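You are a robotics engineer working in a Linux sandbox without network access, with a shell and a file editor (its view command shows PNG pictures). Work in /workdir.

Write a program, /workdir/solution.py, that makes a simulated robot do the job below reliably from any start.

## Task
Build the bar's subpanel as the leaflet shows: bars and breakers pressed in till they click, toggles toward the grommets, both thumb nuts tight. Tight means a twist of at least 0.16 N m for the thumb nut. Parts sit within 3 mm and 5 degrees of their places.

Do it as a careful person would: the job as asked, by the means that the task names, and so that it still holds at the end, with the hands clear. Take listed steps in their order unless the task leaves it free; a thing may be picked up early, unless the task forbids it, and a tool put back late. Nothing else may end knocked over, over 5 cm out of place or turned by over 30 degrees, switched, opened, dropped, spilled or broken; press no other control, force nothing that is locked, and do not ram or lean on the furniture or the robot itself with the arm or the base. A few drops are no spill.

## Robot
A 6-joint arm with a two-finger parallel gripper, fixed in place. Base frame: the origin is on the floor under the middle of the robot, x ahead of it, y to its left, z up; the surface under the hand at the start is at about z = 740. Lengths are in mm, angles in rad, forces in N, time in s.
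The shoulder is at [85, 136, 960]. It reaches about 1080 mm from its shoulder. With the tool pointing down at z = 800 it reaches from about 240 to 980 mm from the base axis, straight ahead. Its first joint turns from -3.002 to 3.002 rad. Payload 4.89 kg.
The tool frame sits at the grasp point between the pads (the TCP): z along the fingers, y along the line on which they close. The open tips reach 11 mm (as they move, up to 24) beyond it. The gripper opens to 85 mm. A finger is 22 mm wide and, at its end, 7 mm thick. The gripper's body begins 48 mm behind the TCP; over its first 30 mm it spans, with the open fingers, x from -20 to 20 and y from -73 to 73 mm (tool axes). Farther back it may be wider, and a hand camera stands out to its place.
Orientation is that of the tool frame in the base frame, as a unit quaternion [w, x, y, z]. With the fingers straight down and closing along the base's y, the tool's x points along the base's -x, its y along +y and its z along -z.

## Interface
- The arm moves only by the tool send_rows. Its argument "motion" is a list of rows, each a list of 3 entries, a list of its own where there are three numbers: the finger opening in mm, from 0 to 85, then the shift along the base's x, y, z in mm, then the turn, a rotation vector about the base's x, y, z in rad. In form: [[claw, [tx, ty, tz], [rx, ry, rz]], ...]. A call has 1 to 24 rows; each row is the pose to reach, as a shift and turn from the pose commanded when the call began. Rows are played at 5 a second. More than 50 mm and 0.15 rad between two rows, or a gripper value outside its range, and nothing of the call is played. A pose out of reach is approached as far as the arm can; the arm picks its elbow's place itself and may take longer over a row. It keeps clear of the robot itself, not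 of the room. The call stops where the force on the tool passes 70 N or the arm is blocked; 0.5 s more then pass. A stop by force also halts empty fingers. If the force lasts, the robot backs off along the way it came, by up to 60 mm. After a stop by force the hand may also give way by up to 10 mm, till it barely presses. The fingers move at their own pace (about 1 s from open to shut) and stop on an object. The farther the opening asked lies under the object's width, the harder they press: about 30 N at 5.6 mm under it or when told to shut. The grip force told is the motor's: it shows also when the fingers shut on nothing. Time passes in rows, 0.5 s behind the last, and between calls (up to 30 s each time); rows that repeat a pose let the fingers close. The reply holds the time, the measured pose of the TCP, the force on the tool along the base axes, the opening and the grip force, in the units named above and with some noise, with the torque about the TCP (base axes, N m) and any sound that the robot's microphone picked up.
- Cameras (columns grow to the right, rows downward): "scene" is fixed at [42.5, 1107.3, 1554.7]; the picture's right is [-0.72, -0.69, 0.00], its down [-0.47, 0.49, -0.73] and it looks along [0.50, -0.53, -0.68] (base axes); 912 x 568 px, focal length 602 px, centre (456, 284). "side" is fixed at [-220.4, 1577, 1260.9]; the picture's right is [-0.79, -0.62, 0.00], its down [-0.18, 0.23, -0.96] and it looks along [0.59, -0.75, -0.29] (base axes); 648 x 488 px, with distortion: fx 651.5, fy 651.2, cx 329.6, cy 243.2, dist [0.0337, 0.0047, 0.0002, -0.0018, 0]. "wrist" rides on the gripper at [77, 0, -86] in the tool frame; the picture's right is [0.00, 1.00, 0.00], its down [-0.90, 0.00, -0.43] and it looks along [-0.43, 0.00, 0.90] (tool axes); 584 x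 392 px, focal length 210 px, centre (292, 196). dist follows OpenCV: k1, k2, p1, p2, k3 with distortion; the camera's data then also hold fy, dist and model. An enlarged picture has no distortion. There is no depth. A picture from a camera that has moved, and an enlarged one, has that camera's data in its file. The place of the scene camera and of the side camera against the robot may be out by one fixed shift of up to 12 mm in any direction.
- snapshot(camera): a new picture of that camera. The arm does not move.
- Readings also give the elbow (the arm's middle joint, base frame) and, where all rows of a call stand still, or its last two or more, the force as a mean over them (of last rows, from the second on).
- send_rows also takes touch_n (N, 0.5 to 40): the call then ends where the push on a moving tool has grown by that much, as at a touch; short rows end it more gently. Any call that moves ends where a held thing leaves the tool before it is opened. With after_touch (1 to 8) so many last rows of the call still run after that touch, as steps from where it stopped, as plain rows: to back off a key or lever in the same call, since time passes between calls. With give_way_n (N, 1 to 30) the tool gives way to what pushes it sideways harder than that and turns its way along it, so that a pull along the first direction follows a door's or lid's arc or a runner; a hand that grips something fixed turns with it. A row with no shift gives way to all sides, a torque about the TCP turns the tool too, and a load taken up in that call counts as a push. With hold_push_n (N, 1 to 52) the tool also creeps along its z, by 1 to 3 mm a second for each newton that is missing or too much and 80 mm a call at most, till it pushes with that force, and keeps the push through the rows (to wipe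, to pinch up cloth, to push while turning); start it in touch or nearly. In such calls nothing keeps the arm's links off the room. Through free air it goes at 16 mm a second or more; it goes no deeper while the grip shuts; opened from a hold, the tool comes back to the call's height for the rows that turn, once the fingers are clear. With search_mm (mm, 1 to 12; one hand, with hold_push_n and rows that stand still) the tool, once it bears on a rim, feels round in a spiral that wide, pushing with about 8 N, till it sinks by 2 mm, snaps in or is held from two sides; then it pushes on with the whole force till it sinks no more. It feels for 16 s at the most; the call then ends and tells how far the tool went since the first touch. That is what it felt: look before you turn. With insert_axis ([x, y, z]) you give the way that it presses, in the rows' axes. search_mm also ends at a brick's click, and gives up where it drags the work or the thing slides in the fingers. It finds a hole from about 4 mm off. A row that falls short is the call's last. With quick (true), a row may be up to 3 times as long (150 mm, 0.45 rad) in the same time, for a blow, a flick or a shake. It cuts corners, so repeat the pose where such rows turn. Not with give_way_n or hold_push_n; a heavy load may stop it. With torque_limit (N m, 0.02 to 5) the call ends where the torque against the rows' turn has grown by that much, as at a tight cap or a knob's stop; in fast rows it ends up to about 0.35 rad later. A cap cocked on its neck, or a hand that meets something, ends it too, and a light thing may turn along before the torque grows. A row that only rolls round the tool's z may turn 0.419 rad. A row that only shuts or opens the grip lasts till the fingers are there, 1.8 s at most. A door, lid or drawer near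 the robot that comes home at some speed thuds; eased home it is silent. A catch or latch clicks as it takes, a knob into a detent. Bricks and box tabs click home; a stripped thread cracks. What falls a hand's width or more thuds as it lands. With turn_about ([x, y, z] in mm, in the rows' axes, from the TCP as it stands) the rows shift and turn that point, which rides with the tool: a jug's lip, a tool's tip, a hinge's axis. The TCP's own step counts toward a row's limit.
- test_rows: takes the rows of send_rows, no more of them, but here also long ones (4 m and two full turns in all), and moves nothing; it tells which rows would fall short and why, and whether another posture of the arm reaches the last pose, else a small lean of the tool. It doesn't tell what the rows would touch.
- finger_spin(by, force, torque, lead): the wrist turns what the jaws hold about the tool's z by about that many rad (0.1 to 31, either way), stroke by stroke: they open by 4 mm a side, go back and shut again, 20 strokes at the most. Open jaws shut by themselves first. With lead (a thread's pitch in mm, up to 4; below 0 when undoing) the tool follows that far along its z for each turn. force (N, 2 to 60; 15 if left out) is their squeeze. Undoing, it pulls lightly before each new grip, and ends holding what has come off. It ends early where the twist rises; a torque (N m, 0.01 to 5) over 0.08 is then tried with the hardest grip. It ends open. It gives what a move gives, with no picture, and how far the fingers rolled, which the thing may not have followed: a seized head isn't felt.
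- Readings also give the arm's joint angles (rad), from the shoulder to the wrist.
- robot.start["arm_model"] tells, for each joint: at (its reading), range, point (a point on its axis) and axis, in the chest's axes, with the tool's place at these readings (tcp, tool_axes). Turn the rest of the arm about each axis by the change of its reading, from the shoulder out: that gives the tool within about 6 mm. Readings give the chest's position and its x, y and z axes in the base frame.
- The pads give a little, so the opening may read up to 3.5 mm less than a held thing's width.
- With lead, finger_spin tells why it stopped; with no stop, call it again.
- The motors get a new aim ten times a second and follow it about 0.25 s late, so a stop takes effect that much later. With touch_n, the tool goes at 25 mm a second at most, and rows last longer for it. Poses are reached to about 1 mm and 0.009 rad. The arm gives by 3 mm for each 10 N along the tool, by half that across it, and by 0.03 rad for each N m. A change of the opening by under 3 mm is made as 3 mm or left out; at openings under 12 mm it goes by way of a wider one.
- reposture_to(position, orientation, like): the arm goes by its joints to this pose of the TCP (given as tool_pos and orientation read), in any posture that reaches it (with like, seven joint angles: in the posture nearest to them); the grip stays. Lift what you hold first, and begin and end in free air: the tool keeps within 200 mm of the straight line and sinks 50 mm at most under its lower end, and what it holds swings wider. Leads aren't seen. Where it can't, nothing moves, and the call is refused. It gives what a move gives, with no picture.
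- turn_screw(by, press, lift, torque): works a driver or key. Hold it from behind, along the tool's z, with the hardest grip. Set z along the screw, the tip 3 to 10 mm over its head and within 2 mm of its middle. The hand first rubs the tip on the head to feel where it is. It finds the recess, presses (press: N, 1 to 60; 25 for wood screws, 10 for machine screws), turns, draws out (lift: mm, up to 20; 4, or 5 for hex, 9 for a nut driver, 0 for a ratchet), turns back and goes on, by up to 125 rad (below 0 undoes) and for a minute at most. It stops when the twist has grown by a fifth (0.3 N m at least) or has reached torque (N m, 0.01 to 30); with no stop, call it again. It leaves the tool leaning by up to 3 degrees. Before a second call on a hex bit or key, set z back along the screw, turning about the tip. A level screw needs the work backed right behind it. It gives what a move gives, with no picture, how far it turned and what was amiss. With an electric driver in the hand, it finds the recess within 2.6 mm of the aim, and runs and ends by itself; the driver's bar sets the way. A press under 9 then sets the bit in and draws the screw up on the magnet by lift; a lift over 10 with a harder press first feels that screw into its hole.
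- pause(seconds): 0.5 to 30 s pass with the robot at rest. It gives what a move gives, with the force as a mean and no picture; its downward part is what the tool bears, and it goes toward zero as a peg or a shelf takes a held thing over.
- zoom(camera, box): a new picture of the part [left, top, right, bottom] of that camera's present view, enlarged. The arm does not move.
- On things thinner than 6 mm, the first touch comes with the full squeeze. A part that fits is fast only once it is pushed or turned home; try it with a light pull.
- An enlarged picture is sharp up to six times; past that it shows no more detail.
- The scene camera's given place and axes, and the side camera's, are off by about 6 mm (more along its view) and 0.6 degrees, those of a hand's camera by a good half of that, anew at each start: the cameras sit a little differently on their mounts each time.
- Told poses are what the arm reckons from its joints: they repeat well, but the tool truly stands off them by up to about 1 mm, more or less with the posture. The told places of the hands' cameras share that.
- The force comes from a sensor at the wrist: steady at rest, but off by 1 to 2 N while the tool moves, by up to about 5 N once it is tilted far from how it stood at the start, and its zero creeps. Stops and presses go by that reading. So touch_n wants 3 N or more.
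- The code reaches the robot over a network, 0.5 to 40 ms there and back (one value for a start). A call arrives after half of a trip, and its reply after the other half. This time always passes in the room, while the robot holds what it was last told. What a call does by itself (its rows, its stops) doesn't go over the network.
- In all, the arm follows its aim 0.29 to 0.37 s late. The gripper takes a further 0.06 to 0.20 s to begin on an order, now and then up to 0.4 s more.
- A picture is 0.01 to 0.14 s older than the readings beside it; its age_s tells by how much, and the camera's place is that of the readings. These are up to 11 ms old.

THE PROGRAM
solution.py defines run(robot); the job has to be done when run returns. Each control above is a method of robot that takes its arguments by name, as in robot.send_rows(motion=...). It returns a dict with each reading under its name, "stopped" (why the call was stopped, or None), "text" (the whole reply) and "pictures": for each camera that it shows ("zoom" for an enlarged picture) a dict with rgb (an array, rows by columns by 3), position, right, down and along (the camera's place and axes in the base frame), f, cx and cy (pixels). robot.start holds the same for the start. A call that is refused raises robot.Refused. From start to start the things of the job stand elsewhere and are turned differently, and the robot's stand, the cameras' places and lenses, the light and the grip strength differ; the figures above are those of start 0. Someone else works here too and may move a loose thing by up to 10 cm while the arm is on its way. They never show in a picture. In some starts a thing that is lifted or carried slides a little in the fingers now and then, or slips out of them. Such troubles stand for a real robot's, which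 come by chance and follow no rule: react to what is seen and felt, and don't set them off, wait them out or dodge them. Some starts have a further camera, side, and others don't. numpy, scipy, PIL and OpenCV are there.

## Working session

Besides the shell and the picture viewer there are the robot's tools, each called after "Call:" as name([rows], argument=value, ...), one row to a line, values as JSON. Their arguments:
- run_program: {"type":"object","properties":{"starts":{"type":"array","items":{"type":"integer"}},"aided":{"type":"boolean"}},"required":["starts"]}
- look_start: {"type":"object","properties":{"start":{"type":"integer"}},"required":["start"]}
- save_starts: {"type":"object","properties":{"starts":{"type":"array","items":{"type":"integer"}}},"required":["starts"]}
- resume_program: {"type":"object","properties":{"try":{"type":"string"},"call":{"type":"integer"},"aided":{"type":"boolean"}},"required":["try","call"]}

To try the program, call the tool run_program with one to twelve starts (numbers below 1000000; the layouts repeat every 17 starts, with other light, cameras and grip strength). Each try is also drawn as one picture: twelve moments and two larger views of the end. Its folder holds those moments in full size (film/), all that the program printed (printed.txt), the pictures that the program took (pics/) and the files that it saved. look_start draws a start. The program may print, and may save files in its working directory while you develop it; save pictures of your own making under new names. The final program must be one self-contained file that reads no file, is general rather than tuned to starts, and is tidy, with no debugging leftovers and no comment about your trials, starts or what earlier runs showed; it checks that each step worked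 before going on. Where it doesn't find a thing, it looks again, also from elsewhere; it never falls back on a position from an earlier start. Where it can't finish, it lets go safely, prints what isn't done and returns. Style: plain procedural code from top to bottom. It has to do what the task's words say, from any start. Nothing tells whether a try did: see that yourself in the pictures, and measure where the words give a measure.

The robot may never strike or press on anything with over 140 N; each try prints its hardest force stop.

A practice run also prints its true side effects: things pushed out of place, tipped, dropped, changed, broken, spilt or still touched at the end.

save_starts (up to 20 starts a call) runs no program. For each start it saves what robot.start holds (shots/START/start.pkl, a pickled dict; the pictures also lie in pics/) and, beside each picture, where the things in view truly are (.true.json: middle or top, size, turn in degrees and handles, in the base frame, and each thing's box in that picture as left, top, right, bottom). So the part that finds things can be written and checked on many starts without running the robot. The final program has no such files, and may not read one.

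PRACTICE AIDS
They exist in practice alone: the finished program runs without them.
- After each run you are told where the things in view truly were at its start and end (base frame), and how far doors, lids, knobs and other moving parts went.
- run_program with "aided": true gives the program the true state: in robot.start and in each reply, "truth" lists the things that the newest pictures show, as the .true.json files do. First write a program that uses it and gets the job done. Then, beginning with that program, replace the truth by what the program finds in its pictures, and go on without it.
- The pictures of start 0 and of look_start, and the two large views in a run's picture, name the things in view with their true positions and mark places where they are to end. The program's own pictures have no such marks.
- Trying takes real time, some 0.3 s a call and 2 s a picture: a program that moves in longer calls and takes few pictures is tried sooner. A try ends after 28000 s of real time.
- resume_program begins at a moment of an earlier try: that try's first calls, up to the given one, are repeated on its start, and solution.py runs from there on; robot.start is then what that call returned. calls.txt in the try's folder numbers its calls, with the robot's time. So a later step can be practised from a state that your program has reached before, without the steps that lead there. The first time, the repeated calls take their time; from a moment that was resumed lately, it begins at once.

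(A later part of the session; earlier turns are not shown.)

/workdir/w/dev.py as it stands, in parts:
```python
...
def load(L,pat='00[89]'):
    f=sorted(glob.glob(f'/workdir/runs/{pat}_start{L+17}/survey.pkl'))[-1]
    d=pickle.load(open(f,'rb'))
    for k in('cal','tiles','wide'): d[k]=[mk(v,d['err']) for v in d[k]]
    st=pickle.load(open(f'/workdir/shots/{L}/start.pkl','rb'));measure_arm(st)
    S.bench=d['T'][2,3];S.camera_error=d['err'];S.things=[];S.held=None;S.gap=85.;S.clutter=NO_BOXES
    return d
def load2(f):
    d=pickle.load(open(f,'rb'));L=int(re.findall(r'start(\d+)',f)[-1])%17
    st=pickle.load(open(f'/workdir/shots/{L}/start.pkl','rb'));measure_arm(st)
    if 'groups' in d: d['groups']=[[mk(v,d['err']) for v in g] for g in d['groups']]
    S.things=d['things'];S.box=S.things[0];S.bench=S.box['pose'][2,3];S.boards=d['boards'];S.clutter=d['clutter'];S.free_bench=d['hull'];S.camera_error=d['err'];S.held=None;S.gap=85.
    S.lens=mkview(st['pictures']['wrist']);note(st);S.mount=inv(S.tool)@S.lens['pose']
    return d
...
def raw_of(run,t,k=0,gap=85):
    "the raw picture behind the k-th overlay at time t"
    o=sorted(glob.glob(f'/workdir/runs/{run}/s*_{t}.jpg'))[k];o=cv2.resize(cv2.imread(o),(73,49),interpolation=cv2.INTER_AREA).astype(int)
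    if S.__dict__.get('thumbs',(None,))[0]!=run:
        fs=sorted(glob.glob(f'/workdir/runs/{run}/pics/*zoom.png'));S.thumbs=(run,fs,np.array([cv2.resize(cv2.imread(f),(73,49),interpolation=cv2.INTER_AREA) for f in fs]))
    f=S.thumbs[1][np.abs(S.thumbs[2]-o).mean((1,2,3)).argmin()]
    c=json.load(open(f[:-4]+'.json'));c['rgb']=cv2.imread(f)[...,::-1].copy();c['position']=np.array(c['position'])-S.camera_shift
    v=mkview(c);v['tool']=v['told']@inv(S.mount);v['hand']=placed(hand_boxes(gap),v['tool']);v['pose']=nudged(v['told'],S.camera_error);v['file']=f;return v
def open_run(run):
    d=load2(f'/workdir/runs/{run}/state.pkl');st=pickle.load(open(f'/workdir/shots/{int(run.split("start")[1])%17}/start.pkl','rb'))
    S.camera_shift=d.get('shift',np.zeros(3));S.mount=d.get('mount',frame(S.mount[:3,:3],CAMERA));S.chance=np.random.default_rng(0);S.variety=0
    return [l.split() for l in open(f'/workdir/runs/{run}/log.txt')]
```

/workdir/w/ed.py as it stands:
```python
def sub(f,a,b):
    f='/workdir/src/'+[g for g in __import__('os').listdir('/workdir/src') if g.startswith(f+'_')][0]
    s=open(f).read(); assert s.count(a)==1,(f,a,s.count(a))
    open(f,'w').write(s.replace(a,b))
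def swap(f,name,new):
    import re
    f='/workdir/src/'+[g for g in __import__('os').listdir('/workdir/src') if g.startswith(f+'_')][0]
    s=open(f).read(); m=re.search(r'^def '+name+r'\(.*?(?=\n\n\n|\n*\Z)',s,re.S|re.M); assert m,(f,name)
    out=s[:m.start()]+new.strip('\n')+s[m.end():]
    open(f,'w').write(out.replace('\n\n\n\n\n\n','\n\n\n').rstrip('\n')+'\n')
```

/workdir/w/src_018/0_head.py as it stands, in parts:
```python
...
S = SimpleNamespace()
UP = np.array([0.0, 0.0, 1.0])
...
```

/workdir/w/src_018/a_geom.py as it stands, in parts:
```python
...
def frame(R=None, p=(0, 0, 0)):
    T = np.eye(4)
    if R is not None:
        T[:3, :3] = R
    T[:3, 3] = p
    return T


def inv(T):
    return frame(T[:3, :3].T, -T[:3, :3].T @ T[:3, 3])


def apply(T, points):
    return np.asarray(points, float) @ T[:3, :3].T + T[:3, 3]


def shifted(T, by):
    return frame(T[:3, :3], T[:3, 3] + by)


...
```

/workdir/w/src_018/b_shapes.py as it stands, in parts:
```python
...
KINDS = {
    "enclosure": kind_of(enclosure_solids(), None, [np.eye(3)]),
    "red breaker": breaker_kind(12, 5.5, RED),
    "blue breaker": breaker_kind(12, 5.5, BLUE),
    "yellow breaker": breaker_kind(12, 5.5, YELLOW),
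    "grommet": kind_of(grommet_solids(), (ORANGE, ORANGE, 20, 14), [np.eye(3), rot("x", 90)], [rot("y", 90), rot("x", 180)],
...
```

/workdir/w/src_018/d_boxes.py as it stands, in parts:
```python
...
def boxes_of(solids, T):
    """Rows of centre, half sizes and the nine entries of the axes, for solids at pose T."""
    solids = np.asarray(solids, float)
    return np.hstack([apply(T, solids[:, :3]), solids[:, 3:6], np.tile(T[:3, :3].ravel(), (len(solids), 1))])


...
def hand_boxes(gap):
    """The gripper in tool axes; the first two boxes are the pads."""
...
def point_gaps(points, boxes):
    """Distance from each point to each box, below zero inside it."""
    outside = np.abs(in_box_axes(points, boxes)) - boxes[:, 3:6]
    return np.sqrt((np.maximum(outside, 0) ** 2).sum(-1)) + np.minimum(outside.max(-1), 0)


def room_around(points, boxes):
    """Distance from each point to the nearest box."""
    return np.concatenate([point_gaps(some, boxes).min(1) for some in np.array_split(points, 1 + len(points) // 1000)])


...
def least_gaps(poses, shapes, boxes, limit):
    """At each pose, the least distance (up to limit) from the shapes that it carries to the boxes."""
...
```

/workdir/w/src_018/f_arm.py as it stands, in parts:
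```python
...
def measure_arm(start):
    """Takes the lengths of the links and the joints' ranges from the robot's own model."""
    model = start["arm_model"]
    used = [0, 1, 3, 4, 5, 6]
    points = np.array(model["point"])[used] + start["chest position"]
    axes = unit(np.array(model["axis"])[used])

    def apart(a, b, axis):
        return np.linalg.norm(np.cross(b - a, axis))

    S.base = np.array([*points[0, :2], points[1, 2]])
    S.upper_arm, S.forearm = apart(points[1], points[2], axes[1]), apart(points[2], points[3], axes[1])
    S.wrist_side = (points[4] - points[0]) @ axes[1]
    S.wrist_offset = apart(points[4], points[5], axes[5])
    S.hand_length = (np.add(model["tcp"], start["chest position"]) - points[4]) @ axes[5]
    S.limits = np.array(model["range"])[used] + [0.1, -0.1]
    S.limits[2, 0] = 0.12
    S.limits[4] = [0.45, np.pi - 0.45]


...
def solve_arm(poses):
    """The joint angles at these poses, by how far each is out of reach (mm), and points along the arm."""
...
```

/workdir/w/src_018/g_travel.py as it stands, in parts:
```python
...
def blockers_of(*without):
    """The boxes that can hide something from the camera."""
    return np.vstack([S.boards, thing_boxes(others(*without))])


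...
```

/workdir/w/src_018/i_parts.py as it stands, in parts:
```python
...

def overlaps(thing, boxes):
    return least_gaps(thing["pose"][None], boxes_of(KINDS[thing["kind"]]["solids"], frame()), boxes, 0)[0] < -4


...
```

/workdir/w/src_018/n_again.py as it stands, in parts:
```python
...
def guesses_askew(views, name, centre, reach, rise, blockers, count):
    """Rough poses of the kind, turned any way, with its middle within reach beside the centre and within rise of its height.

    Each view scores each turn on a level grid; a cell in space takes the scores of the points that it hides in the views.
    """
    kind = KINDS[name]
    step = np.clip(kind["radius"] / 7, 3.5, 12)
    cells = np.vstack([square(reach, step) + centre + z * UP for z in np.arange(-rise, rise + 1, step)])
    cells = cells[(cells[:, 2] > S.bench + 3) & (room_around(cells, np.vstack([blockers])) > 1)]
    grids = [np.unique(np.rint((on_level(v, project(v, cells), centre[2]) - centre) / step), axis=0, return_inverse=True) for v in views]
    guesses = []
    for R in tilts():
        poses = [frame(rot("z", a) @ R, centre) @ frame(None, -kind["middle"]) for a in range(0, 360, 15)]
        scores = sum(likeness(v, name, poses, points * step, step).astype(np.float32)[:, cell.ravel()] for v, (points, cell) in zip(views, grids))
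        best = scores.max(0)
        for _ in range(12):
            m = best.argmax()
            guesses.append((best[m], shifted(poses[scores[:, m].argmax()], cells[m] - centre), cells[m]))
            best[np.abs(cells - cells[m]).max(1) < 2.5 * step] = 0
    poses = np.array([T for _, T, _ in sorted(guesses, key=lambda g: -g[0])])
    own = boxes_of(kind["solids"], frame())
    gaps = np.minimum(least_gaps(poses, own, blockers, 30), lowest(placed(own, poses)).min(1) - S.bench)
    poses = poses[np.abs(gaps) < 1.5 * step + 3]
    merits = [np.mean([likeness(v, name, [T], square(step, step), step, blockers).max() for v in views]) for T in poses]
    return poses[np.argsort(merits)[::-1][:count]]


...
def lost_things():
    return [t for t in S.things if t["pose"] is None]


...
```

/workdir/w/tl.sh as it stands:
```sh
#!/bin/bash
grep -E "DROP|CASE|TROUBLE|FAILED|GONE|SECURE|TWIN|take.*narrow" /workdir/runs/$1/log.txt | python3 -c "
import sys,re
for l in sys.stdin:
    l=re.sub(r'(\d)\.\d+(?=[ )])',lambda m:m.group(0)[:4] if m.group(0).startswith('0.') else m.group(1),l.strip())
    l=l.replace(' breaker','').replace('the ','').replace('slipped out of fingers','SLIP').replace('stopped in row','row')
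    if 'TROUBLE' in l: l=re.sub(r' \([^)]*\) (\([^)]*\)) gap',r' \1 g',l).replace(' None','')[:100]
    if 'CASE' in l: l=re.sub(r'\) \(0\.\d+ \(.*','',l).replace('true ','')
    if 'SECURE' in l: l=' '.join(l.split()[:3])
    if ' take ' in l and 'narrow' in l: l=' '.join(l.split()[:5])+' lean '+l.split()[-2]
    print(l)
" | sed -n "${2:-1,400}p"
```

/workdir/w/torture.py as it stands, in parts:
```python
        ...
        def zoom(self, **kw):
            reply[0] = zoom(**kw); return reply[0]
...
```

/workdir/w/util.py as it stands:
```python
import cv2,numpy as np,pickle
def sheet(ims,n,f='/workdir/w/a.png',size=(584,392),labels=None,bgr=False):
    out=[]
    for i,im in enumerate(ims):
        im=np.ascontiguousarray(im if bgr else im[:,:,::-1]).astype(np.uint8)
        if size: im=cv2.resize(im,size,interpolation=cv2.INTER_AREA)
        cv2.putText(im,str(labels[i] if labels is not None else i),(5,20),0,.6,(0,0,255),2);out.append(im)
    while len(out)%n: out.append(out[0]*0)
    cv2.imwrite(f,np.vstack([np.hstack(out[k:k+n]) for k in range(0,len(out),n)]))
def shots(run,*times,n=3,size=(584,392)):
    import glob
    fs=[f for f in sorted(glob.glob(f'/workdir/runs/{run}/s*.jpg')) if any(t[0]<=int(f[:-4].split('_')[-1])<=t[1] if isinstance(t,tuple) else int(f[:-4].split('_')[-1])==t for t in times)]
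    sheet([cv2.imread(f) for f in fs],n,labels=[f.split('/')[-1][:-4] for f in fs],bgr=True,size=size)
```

```bash
cd /workdir
awk '{t=$1+0} t>=1185&&t<=1262' runs/018_start80/log.txt | cut -c1-150; echo; awk '{t=$1+0} t>=262&&t<=370' runs/018_start80/log.txt | cut -c1-150; echo; awk '{t=$1+0} t>=1163&&t<=1211' runs/018_start84/log.txt | cut -c1-190; echo;  awk '{t=$1+0} t>=1501&&t<=1562' runs/018_start81/log.txt | cut -c1-150
```

```text
1189s box 0.75 0.48 (0.2 -0.1 0.2 0 -0 0)
1189s inspect bar 0.88 (50.07 59.84 33.65) 0.93
1189s SECURE bar 0.26 0.55 0.95 True
1196s take main breaker 71.7 0.9 (0.6 0.1 -0.1 -0 0 -0.1) lean 45.01 
1202s shut 72 34.7 (1.86 -2.91 0.79)
1210s held 0.45 (-6 0.2 -5.6 0 -27.4 -0.1)
1215s down True 29.29 (-0.5 0.2 -1.6) 72
1215s TROUBLE the main breaker met something before it reached the bench (834.3 -242.6 789.9) (243.7 -127.24 49.79) gap 72 stopped in row 12: the forc
1222s held 0.54 (-3.4 0.2 6.3 0 4.9 -0)
1227s down True 21.94 (1 -2.1 -2.3) 72
1227s TROUBLE the main breaker met something before it reached the bench (821.9 -259.9 786.1) (222.68 -130.64 45.99) gap 72 stopped in row 13: the for
1231s held 0.68 (-6.2 0.4 11.6 0.1 10.6 0)
1236s down True 9.64 (1.6 -1.7 -1.5) 72
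1236s TROUBLE the main breaker met something before it reached the bench (787.6 -206 777.3) (236.74 -68.31 37.19) gap 72 stopped in row 14: the force 
1247s down True 9.34 (1 -3.2 -2.1) 72

264s held 0.99 (-0.6 -0.3 1 -0 0.1 -0.1)
271s down True -1.14 (0 0 0.3) 54.1
279s take bar 53.6 0.75 (-0.2 0.2 0 -0 0 -0.3) lean 44.69 
287s shut 54.1 33.6 (-1.28 1.35 1.02)
294s held 0.97 (-0.7 -0.3 1.2 0.1 4.8 0.1)
294s TROUBLE the bar has shifted too far in the fingers (602.3 -510 836.3) (-109.51 -151.18 96.18) gap 54.1 None
300s held 0.9 (1.1 0.4 1.1 -0.2 -0.4 0.3)
308s down True -0.29 (-1 0.9 1.5) 54.1
351s take bar 53.6 0.76 (0.4 1.6 -0.1 -0 0 0.2) lean 45 
358s shut 54.1 34.5 (-0.98 1.39 1.25)
365s held 0.96 (-0.4 -0.3 1.7 0.1 4.8 0.1)
365s TROUBLE the bar has shifted too far in the fingers (602.1 -509.9 836) (-109.58 -150.97 95.88) gap 54.1 None

1163s CASE 5 red breaker true (53.81 -21.99 32.09) 93 ((0.65 (-0.31 0.8 -0.06) 93.02) (0.65 (-0.32 0.79 -0.06) 93.11))
1184s take red breaker 71.7 0.89 (0 -0.2 -0.6 0.1 0.1 0.1) lean 30.09 
1192s shut 71.9 30.4 (0.76 -0.37 -0.49)
1207s held 0.89 (0.1 0.1 -0.3 0.1 -0.1 -0)
1210s down False 71.83 (0.8 0.1 -3.1) 71.9
1210s TROUBLE the red breaker met something before it reached the bench (354.6 -630.3 837.6) (270.42 14.07 96.69) gap 71.9 None
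1210s TROUBLE the arm did not get where it was sent (354.5 -630.3 837.6) (270.52 14.07 96.69) gap 71.9 None
1211s TROUBLE the arm did not get where it was sent (354.6 -630.3 837.6) (270.42 14.07 96.69) gap 71.9 None

1501s CASE 8 main breaker true (48.96 -49.17 52.42) 124 ((0.69 (0.35 -0.11 -1.71) 123.57) (0.68 (0.35 -0.11 -1.71) 123.56))
1524s take main breaker 58.2 0.59 (-0.1 0.7 0.2 0 -0.1 0.3) lean 33.73 
1530s shut 58.8 31.1 (-1.92 0.1 3.56)
1537s held 0.55 (4.7 1.6 7.6 0.6 -2 -0)
1542s down True 8.35 (0.9 0 -2.9) 59.5
1542s TROUBLE the main breaker met something before it reached the bench (677.1 395.7 809) (230.02 60.69 69.44) gap 59.5 stopped in row 14: the force 
1551s held 0.74 (-4.5 -1.5 5.7 0.3 -0.7 -0.3)
1559s down True 1.22 (-1.3 0.5 -0.1) 59.5
```

```bash
cd /workdir/w && python3 - <<'E'
from util import *
import glob
fs=[]
for r,ts in (('018_start80',(1196,1210,1222,1231)),('018_start81',(1524,1537))):
    for t in ts: fs+=sorted(glob.glob(f'/workdir/runs/{r}/s*_{t}.jpg'))[:1]
sheet([cv2.imread(f) for f in fs],3,bgr=True,size=(500,336),labels=[f.split('/')[3][-2:]+f.split('_')[-1] for f in fs])
E
awk '$2>1184 && $2<1212' ../runs/018_start84/calls.txt | tr '\n' ';'
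```

```text
627 1184.3 s send_rows;628 1184.3 s zoom;629 1185.5 s send_rows;630 1188.9 s send_rows;631 1189.9 s send_rows;632 1192.0 s send_rows;633 1193.2 s send_rows;634 1195.1 s send_rows;635 1200.2 s send_rows;636 1205.2 s send_rows;637 1206.7 s send_rows;638 1206.7 s zoom;639 1207.5 s send_rows;640 1208.6 s send_rows;641 1209.6 s send_rows;642 1210.5 s send_rows;643 1211.3 s send_rows;
```

View /workdir/w/a.png

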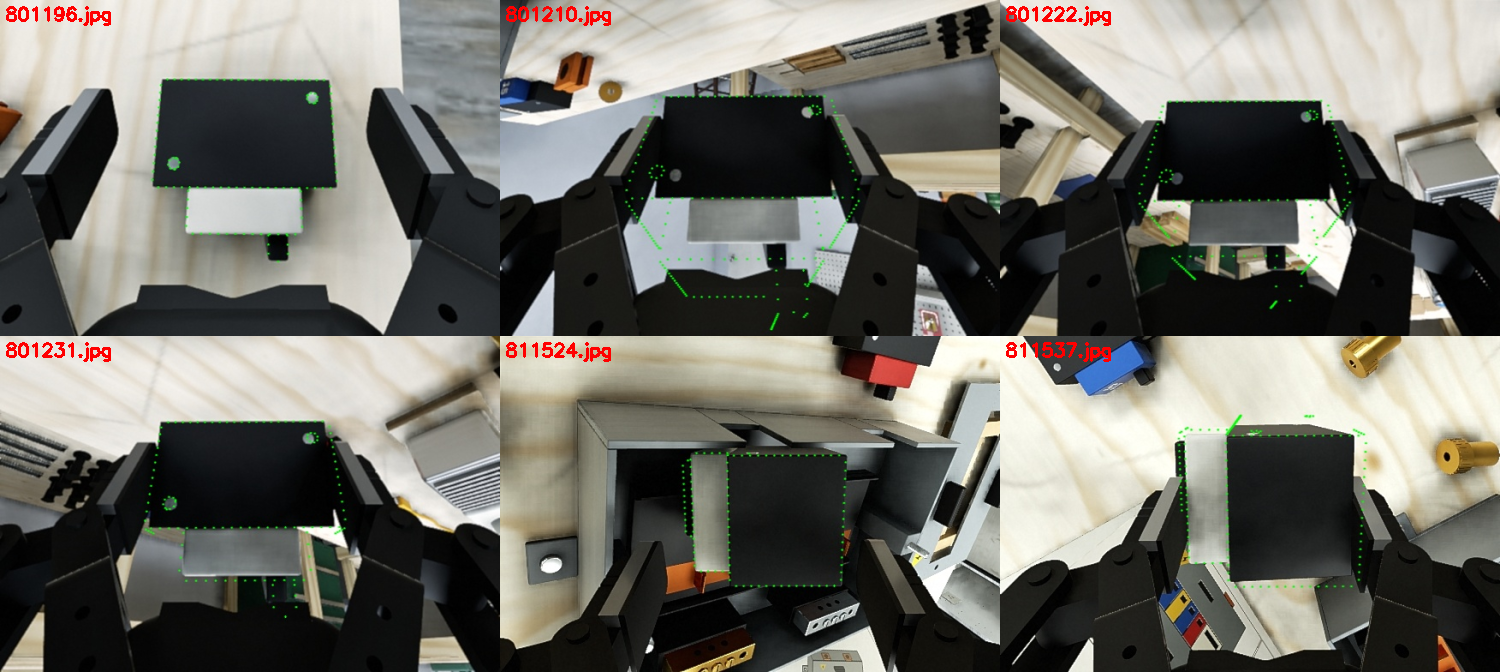

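```bash
cd /workdir/w && export OMP_NUM_THREADS=1 && cat > t19.py <<'E'
from dev import *
L=open_run('018_start84')
for t in (1184,1207):
    v=raw_of('018_start84',t,0,72);T=v['tool'];print(v['file'],T[:3,3],T[:3,:3])
    j,b,sp=solve_arm(T);print('joints',j,b)
for dz in (-70,-30,30): print(solve_arm(shifted(T,dz*UP))[0])
print(S.limits);print(sp[[0,4,5,8,9,13,14,24]])
E
python3 t19.py
```

```text
/workdir/runs/018_start84/pics/679_zoom.png [ 255.7  -484.41  831.25] [[ 0.85 -0.21 -0.49]
 [-0.18 -0.98  0.11]
 [-0.5  -0.   -0.87]]
joints [-1.24  0.49  1.82  2.02  2.01  2.18] -319.3719964199032
/workdir/runs/018_start84/pics/690_zoom.png [ 354.57 -630.07  839.74] [[-0.42 -0.62 -0.66]
 [-0.28  0.78 -0.56]
 [ 0.86 -0.05 -0.51]]
joints [-1.03  0.84  1.62  2.73  2.59 -1.82] -252.77746608878908
[-1.03  0.98  1.6   2.84  2.59 -1.82]
[-1.03  0.9   1.62  2.78  2.59 -1.82]
[-1.03  0.79  1.63  2.68  2.59 -1.82]
[[-2.87  2.87]
 [-1.56  1.85]
 [ 0.12  2.76]
 [-1.05  4.66]
 [ 0.45  2.69]
 [-2.95  2.95]]
[[ 446.87 -552.29  910.68]
 [ 530.65 -481.69  975.08]
 [ 514.17 -495.58  962.41]
 [ 454.45 -396.21  931.17]
 [ 464.39 -412.76  936.37]
 [ 332.32 -492.15  936.37]
 [ 349.54 -481.79  936.37]
 [ 223.43 -271.97 1242.57]]
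peak MB 118 cpu 1
```

```bash
cd /workdir/w && export OMP_NUM_THREADS=1 && cat > t19.py <<'E'
from dev import *
L=open_run('018_start84');P=[];N=[]
for f in glob.glob('/workdir/runs/01[568]*/pics/*zoom.json'):
    c=json.load(open(f));R=np.stack([c['right'],c['down'],c['along']],1);u,s,vt=np.linalg.svd(R)
    P.append(frame(u@vt,c['position'])@inv(S.mount));N.append(f.split('/')[3][:3]+f.split('/')[3][-2:]+'/'+f.split('/')[-1][:-10])
P=np.array(P);j,b,sp=solve_arm(P)
local=np.einsum('nji,nkj->nki',P[:,:3,:3],sp[:,11:25]-P[:,None,:3,3])
d=point_gaps(local,hand_boxes(70)).min((1,2))
print(len(P));last=None
for k in np.argsort(d)[:14]: print(N[k],round(d[k]),j[k])
print();
for k in np.argsort(-j[:,4])[:8]: print(N[k],round(d[k]),j[k])
E
python3 t19.py; grep -h "NOT ARR" ../runs/01[3-8]*/log.txt | cut -c1-330 | head -5
```

```text
5005
01884/280 32 [-0.58  1.35  0.33  1.12  2.51 -0.91]
01534/329 36 [ 1.11  1.    1.03  1.41  2.49 -0.84]
01875/559 37 [ 1.28  1.03  1.03  1.67  2.57 -1.12]
01543/113 46 [ 0.21  1.13  0.75  1.13  2.4  -0.67]
01660/120 46 [ 0.21  1.12  0.75  1.13  2.4  -0.67]
01534/410 47 [ 1.09  0.94  1.12  1.59  2.39 -0.97]
01880/391 49 [-0.18  1.02  1.08  1.83  2.6  -1.25]
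01875/2122 50 [ 0.97  0.98  0.99  1.71  2.46 -1.23]
01881/515 50 [ 0.61  0.86  1.27  1.36  2.36 -0.63]
01546/399 53 [-0.38  1.09  0.93  1.76  2.59 -1.28]
01653/319 58 [-0.86  0.56  1.82  2.04  2.31 -1.08]
01548/486 58 [ 0.1   0.96  1.06  1.42  2.31 -0.77]
01871/678 59 [-0.92  0.5   1.95  2.16  2.31 -1.15]
01657/675 60 [-0.54  0.9   1.19  1.85  2.32 -1.22]

01884/318 60 [-0.52  0.81  1.77  2.88  2.62 -1.92]
01655/142 71 [-0.3   0.74  1.72  2.37  2.62 -1.47]
01884/291 73 [-0.53  0.79  1.65  2.44  2.62 -1.57]
01880/391 49 [-0.18  1.02  1.08  1.83  2.6  -1.25]
01546/399 53 [-0.38  1.09  0.93  1.76  2.59 -1.28]
01884/690 67 [-1.03  0.84  1.63  2.73  2.59 -1.82]
01875/559 37 [ 1.28  1.03  1.03  1.67  2.57 -1.12]
01868/347 66 [ 1.12  0.84  1.73  3.01  2.55 -2.1 ]
peak MB 162 cpu 1
520s NOT ARRIVED the arm did not get where it was sent (751.65 -431.38 1045.42) (583.7 -392.7 830.7) (-0.72 0.83 0.63 1.47 1.57 -0.17) (-0.53 0.83 0 1.77 2.93 2.62 -1.95) obot's body; short by 43.0 mm and 0.0 rad)|joints allow a turn about the tool's z of: [2.618, -1.047]|chest position: [-0.1, 0.1, 960.0]|chest axes: [[1.0, 0.0
520s NOT ARRIVED the arm did not get where it was sent (751.65 -431.38 1045.42) (583.7 -392.7 830.7) (-0.72 0.83 0.63 1.47 1.57 -0.17) (-0.53 0.83 0 1.77 2.93 2.62 -1.95) obot's body; short by 43.0 mm and 0.0 rad)|joints allow a turn about the tool's z of: [2.618, -1.047]|chest position: [-0.1, 0.1, 960.0]|chest axes: [[1.0, 0.0
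521s NOT ARRIVED the arm did not get where it was sent (751.65 -431.38 1045.42) (583.7 -392.7 830.7) (-0.72 0.83 0.63 1.47 1.57 -0.17) (-0.53 0.83 0 1.77 2.93 2.62 -1.95) obot's body; short by 43.0 mm and 0.0 rad)|joints allow a turn about the tool's z of: [2.618, -1.047]|chest position: [-0.1, 0.1, 960.0]|chest axes: [[1.0, 0.0
522s NOT ARRIVED the arm did not get where it was sent (699.39 -398.78 1036.98) (583.7 -392.7 830.7) (-0.75 0.5 1.28 2 1.53 -0.19) (-0.53 0.83 0 1.77 2.93 2.62 -1.95) obot's body; short by 41.0 mm and 0.0 rad)|joints allow a turn about the tool's z of: [2.618, -1.047]|chest position: [-0.1, 0.1, 960.0]|chest axes: [[1.0, 0.0, 0.
523s NOT ARRIVED the arm did not get where it was sent (699.39 -398.78 1036.98) (583.7 -392.7 830.7) (-0.75 0.5 1.28 2 1.53 -0.19) (-0.53 0.83 0 1.77 2.93 2.62 -1.95) obot's body; short by 41.0 mm and 0.0 rad)|joints allow a turn about the tool's z of: [2.618, -1.047]|chest position: [-0.1, 0.1, 960.0]|chest axes: [[1.0, 0.0, 0.
```

```bash
cd /workdir/w && python3 - <<'E'
from util import *
import glob
fs=[]
for r,ts,k in (('018_start71',(1095,),0),('018_start71',(1095,),1),('018_start71',(1126,),0),('018_start78',(4108,),0),('018_start78',(4108,),1),('018_start78',range(4130,4139),0),('018_start75',(4139,),0),('018_start78',(473,),0),('018_start78',(473,),1)):
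    f=[f for t in ts for f in sorted(glob.glob(f'/workdir/runs/{r}/s*_{t}.jpg'))];fs.append(f[k])
sheet([cv2.imread(f) for f in fs],3,bgr=True,size=(500,336),labels=[f.split('/')[3][-2:]+'_'+f.split('_')[-1] for f in fs])
E
grep -E "^(112[0-9]|1130|413[0-9])s" ../runs/018_start71/log.txt ../runs/018_start78/log.txt | cut -d: -f2- | cut -c1-160
```

```text
1126s take bar 53.6 0.78 (-0.3 0.2 0 -0.1 0 0.4) lean 10.96 narrow
1130s TROUBLE the fingers met something beside the bar (557.6 -565 800.3) (66.92 50.12 59.81) gap 60.7 stopped in row 10: the force on the tool changed
4137s take yellow breaker 58.2 0.89 (-0.3 0.7 -0 0 0 0.3) lean 4.26 narrow
1124s shut 72 29.3 (0.91 0.08 -2.35)
4136s take grommet 15.8 0.86 (0.3 0.5 0.1 -0 0 1.2) lean 38.21 
4139s TROUBLE the fingers met something beside the grommet (709.6 -423.5 825.3) (-35.57 -92 84.07) gap 26.5 stopped in row 6: the force on the tool changed 
```

View /workdir/w/a.png

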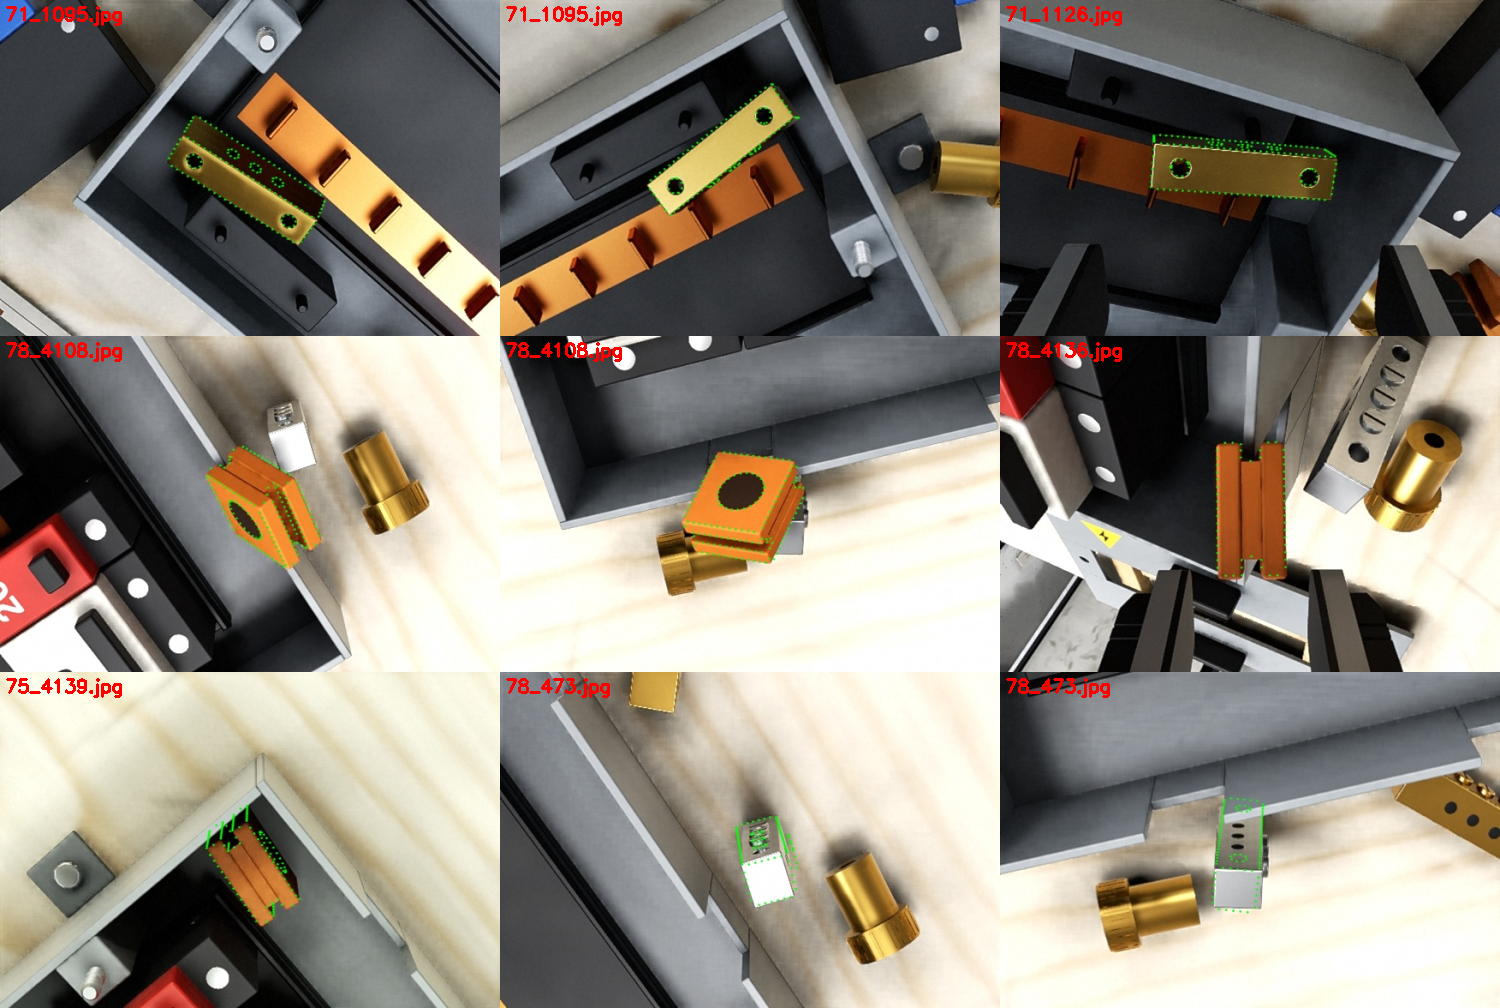

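```bash
cd /workdir/w && export OMP_NUM_THREADS=1 && python3 - <<'E'
from ed import *
sub('f','S.limits[4] = [0.45, np.pi - 0.45]','S.limits[4] = [0.45, 2.42]  # folded further, the hand comes too near the forearm')
swap('i','overlaps','''
def without_pins(boxes):
    """Studs, pegs and stabs may reach into a part's holes and slots."""
    return boxes[boxes[:, 3:6].max(1) > 12]


def overlaps(thing, boxes):
    return least_gaps(thing["pose"][None], boxes_of(KINDS[thing["kind"]]["solids"], frame()), without_pins(boxes), 0)[0] < -4
''')
sub('n','(room_around(cells, np.vstack([blockers])) > 1)]','(room_around(cells, without_pins(blockers)) > 1)]')
sub('n','least_gaps(poses, own, blockers, 30)','least_gaps(poses, own, without_pins(blockers), 30)')
sub('n','poses = poses[np.abs(gaps) < 1.5 * step + 3]','poses = poses[(gaps > -1.5 * step - 3) & (gaps < 1.5 * step + 12)]')
E
cat > cases.py <<'E'
from dev import *
BASE=KINDS['enclosure']['solids']
def open_case(f):
    d=load2(f);KINDS['enclosure'].update(solids=d['solids'],looks={});S.camera_shift=d['shift'];S.mount=d['mount'];S.chance=np.random.default_rng(0);S.variety=0
    for k in('wide','again','first','close'):
        for v in d[k]: v['tone']=cv2.GaussianBlur(np.sqrt(v['rgb'].astype(np.float32)/255+.02),(0,0),.8)
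    d['at']=apply(inv(S.box['pose']),d['true']['centre']);d['id']=f.split('start')[1][:2]+'/'+f[-6:-4];return d
def listing():
    if os.path.exists('cases.json'): return json.load(open('cases.json'))
    out=[];seen=[]
    for f in sorted(glob.glob('/workdir/runs/018*/case*.pkl')):
        d=pickle.load(open(f,'rb'));c=np.array(d['true']['centre']);at=apply(inv(d['things'][0]['pose']),c)
        if any(r==f[:-10] and n==d['name'] and np.linalg.norm(c-p)<12 for r,n,p in seen): continue
        seen.append((f[:-10],d['name'],c))
        out.append(dict(f=f,name=d['name'],at=at.tolist(),inbox=bool(abs(at[0])<125 and abs(at[1])<92),off=float(np.linalg.norm((c-d['spot'])[:2])),tilt=d['true']['tilt']))
    json.dump(out,open('cases.json','w'));return out
E
cat > t25.py <<'E'
from cases import *
for c in [c for c in listing() if c['inbox'] and c['name']!='cover'][int(sys.argv[1])::2]:
    d=open_case(c['f']);name=d['name'];kind=KINDS[name];B=blockers_of();t0=time.time()
    G=guesses_askew(d['again'],name,apply(S.box['pose'],[0,0,45]),120,44,B,200);t1=time.time()-t0
    M=(G@np.r_[kind['middle'],1])[:,:3];spots=[]
    for m in M:
        if all(np.linalg.norm(m-s)>.8*kind['radius'] for s in spots): spots.append(m)
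    e=[np.linalg.norm(s-d['true']['centre']) for s in spots[:8]]
    print(d['id'],name,d['at'].round(),c['tilt'],'lost',len(lost_things()),'err',np.round(e[:5]),f'{t1:.0f}s',flush=True)
E
python3 -c "
from cases import *
L=listing();print(len(L),sum(c['inbox'] for c in L));print(sorted(round(c['off']) for c in L if not c['inbox']))"
(timeout 570 python3 t25.py 0 > o1.txt 2>&1 & timeout 570 python3 t25.py 1 > o2.txt 2>&1; wait); sort o1.txt o2.txt
```

```text
98 56
[1, 1, 3, 4, 4, 8, 18, 18, 19, 19, 21, 22, 24, 24, 29, 30, 38, 40, 48, 68, 68, 68, 73, 84, 85, 87, 89, 104, 106, 106, 114, 118, 118, 121, 123, 133, 135, 137, 138, 145, 147, 151]
peak MB 96 cpu 1
68/01 bar [-95.  25.  42.] 121 lost 1 err [ 41. 162. 182.  49. 200.] 24s
68/03 bar [  9. -19.  21.] 171 lost 1 err [ 76.   2.  62. 118.  89.] 26s
68/04 main breaker [ 45. -12.  45.] 89 lost 1 err [ 70.  86. 124. 149.  51.] 9s
68/05 red breaker [42. -6. 31.] 97 lost 1 err [152. 100. 145. 146.  16.] 10s
68/07 blue breaker [-1. -7. 75.] 77 lost 1 err [ 95.  66.   8. 110.  83.] 9s
68/11 red breaker [56. -3. 31.] 98 lost 1 err [100.   9. 153.  80.  52.] 8s
68/13 yellow breaker [27. 11. 54.] 102 lost 1 err [85. 51. 35. 77. 26.] 9s
68/17 blue breaker [ 90. -40.  62.] 67 lost 1 err [203. 177.  19. 135.  32.] 9s
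71/02 bar [-30. -54.   9.] 90 lost 1 err [19.  5. 65. 33. 59.] 24s
71/03 bar [73. 42. 27.] 158 lost 1 err [126.   9. 136. 134. 124.] 23s
71/09 main breaker [-107.  -63.   89.] 0 lost 1 err [144. 116. 121. 203.  55.] 9s
71/10 red breaker [28. -1. 32.] 76 lost 1 err [137.   9.  77.  69. 138.] 11s
71/13 blue breaker [ 24. -45.  40.] 90 lost 1 err [154. 111. 121. 127.  57.] 11s
75/01 bar [-66.  -2.  18.] 90 lost 1 err [  9. 119.  96.  85. 140.] 31s
75/06 bar [35. 43. 27.] 164 lost 1 err [ 90. 120. 129. 146. 105.] 29s
75/07 bar [14. 35. 25.] 101 lost 1 err [ 77.  15. 117. 113. 126.] 29s
75/08 main breaker [-21.  -5.  42.] 162 lost 1 err [ 96. 116.  92.  11. 114.] 9s
75/09 red breaker [ 1. 30. 43.] 109 lost 1 err [104.  45.  13.  54.  58.] 11s
75/12 yellow breaker [43. -2. 32.] 94 lost 1 err [154.  86.  70.  80.  76.] 10s
75/16 red breaker [ -0. -63.  37.] 131 lost 1 err [  3. 121. 148. 127. 107.] 10s
75/22 grommet [ 90. -56.  19.] 0 lost 2 err [  9.  14. 142.  15.] 55s
75/31 thumb nut [-20.  35.  75.] 180 lost 1 err [ 3. 58. 69. 48. 32.] 38s
78/07 bar [35.  5. 17.] 90 lost 1 err [ 91. 158.  16.  86. 158.] 30s
78/10 red breaker [ 29. -40.  31.] 78 lost 1 err [ 35. 132. 156. 118.  79.] 11s
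78/12 blue breaker [40. 22. 40.] 64 lost 1 err [145.  54.  73. 157.  35.] 10s
78/13 red breaker [ 30. -52.  32.] 83 lost 2 err [168. 121.  15. 129. 124.] 11s
78/24 yellow breaker [ 2. -8. 77.] 48 lost 1 err [122.  87.  87. 122.  75.] 10s
78/28 blue breaker [20. 34. 63.] 92 lost 1 err [ 64. 103. 150.  69.  11.] 11s
78/31 red breaker [ 83. -46.  61.] 51 lost 1 err [213. 147. 179.  27. 104.] 11s
78/32 grommet [-51. -83.  62.] 63 lost 1 err [17.  5. 33.] 55s
80/02 bar [-54. -56.  10.] 90 lost 1 err [15. 70. 94. 92. 86.] 30s
80/03 bar [66. 36. 27.] 105 lost 1 err [120. 135. 123. 155. 155.] 29s
80/05 main breaker [-31.  -8.  44.] 77 lost 1 err [64. 72. 77. 73. 80.] 9s
80/06 red breaker [ 53. -41.  32.] 59 lost 1 err [ 28. 133. 130.  83.  50.] 12s
80/07 blue breaker [ 16. -50.  43.] 140 lost 1 err [120. 150. 119.  14. 127.] 11s
80/08 yellow breaker [ 54. -11.  28.] 98 lost 1 err [100.  81. 165.  90.  60.] 10s
80/11 red breaker [ 61. -60.  47.] 123 lost 1 err [194. 137. 141. 106. 112.] 10s
80/14 grommet [ 77. -58.  20.] 90 lost 1 err [  7. 131.  27.] 49s
80/18 thumb nut [-75.  58.  75.] 180 lost 2 err [116.   4.  25.] 37s
80/20 thumb nut [103.  -0.  81.] 0 lost 1 err [ 15.  10.  78. 202.] 29s
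81/02 bar [-40.  18.  25.] 118 lost 1 err [  5.  27. 109.  97. 100.] 28s
81/05 bar [-45. -58.  12.] 180 lost 1 err [  9. 122.  70.  66. 128.] 21s
81/06 bar [86. 24. 38.] 138 lost 1 err [154. 144. 136. 137. 116.] 23s
81/08 main breaker [ 49. -49.  52.] 124 lost 1 err [144. 113. 180.   8. 106.] 7s
81/09 red breaker [-18.  15.  54.] 17 lost 1 err [104.  37.  90.  20.  61.] 8s
81/11 blue breaker [110.  36.  90.] 0 lost 1 err [232. 218.  11.  79. 128.] 8s
81/13 yellow breaker [ 78. -36.  45.] 169 lost 1 err [100. 197.  82. 139.  94.] 8s
81/15 blue breaker [ 73. -32.  55.] 78 lost 1 err [176. 192.  18. 117.  26.] 9s
81/17 thumb nut [70.  7. 87.] 0 lost 1 err [ 8. 46. 60. 67. 52.] 28s
84/01 bar [ 31. -65.   9.] 90 lost 1 err [17. 31. 47. 16. 88.] 20s
84/02 bar [ 35. -13.  17.] 90 lost 1 err [117. 121. 124.   4. 107.] 23s
84/03 main breaker [-53. -23.  41.] 90 lost 1 err [53. 41. 92. 92. 48.] 7s
84/05 red breaker [ 54. -22.  32.] 93 lost 1 err [169.  46. 113.  27.  96.] 9s
peak MB 254 cpu 480
peak MB 259 cpu 492
```

```bash
cd /workdir; ls; wc -l src/*.py; cat build.sh
```

```text
build.sh
pics
runs
shots
solution.py
src
start0
w
    20 src/0_head.py
    46 src/a_geom.py
   140 src/b_shapes.py
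   121 src/c_edges.py
   110 src/d_boxes.py
   244 src/e_search.py
   163 src/f_arm.py
   128 src/g_travel.py
    84 src/h_survey.py
   143 src/i_parts.py
   116 src/j_overview.py
   282 src/k_plan.py
   147 src/l_hands.py
   222 src/m_fit.py
   114 src/n_again.py
    96 src/o_job.py
  2176 total
#!/bin/bash
# joins the pieces; optional extra files (development only) are appended. FINAL=1 strips the lines marked #D
cd /workdir
python3 - "$@" <<'PY'
import glob,sys,os
parts=[open(f).read().strip('\n') for f in sorted(glob.glob('src/*.py'))+sys.argv[1:]]
text='\n\n\n'.join(parts)+'\n'
if os.environ.get('FINAL'): text=''.join(l for l in text.splitlines(True) if not l.rstrip().endswith('#D'))
open('solution.py','w').write(text)
PY
```

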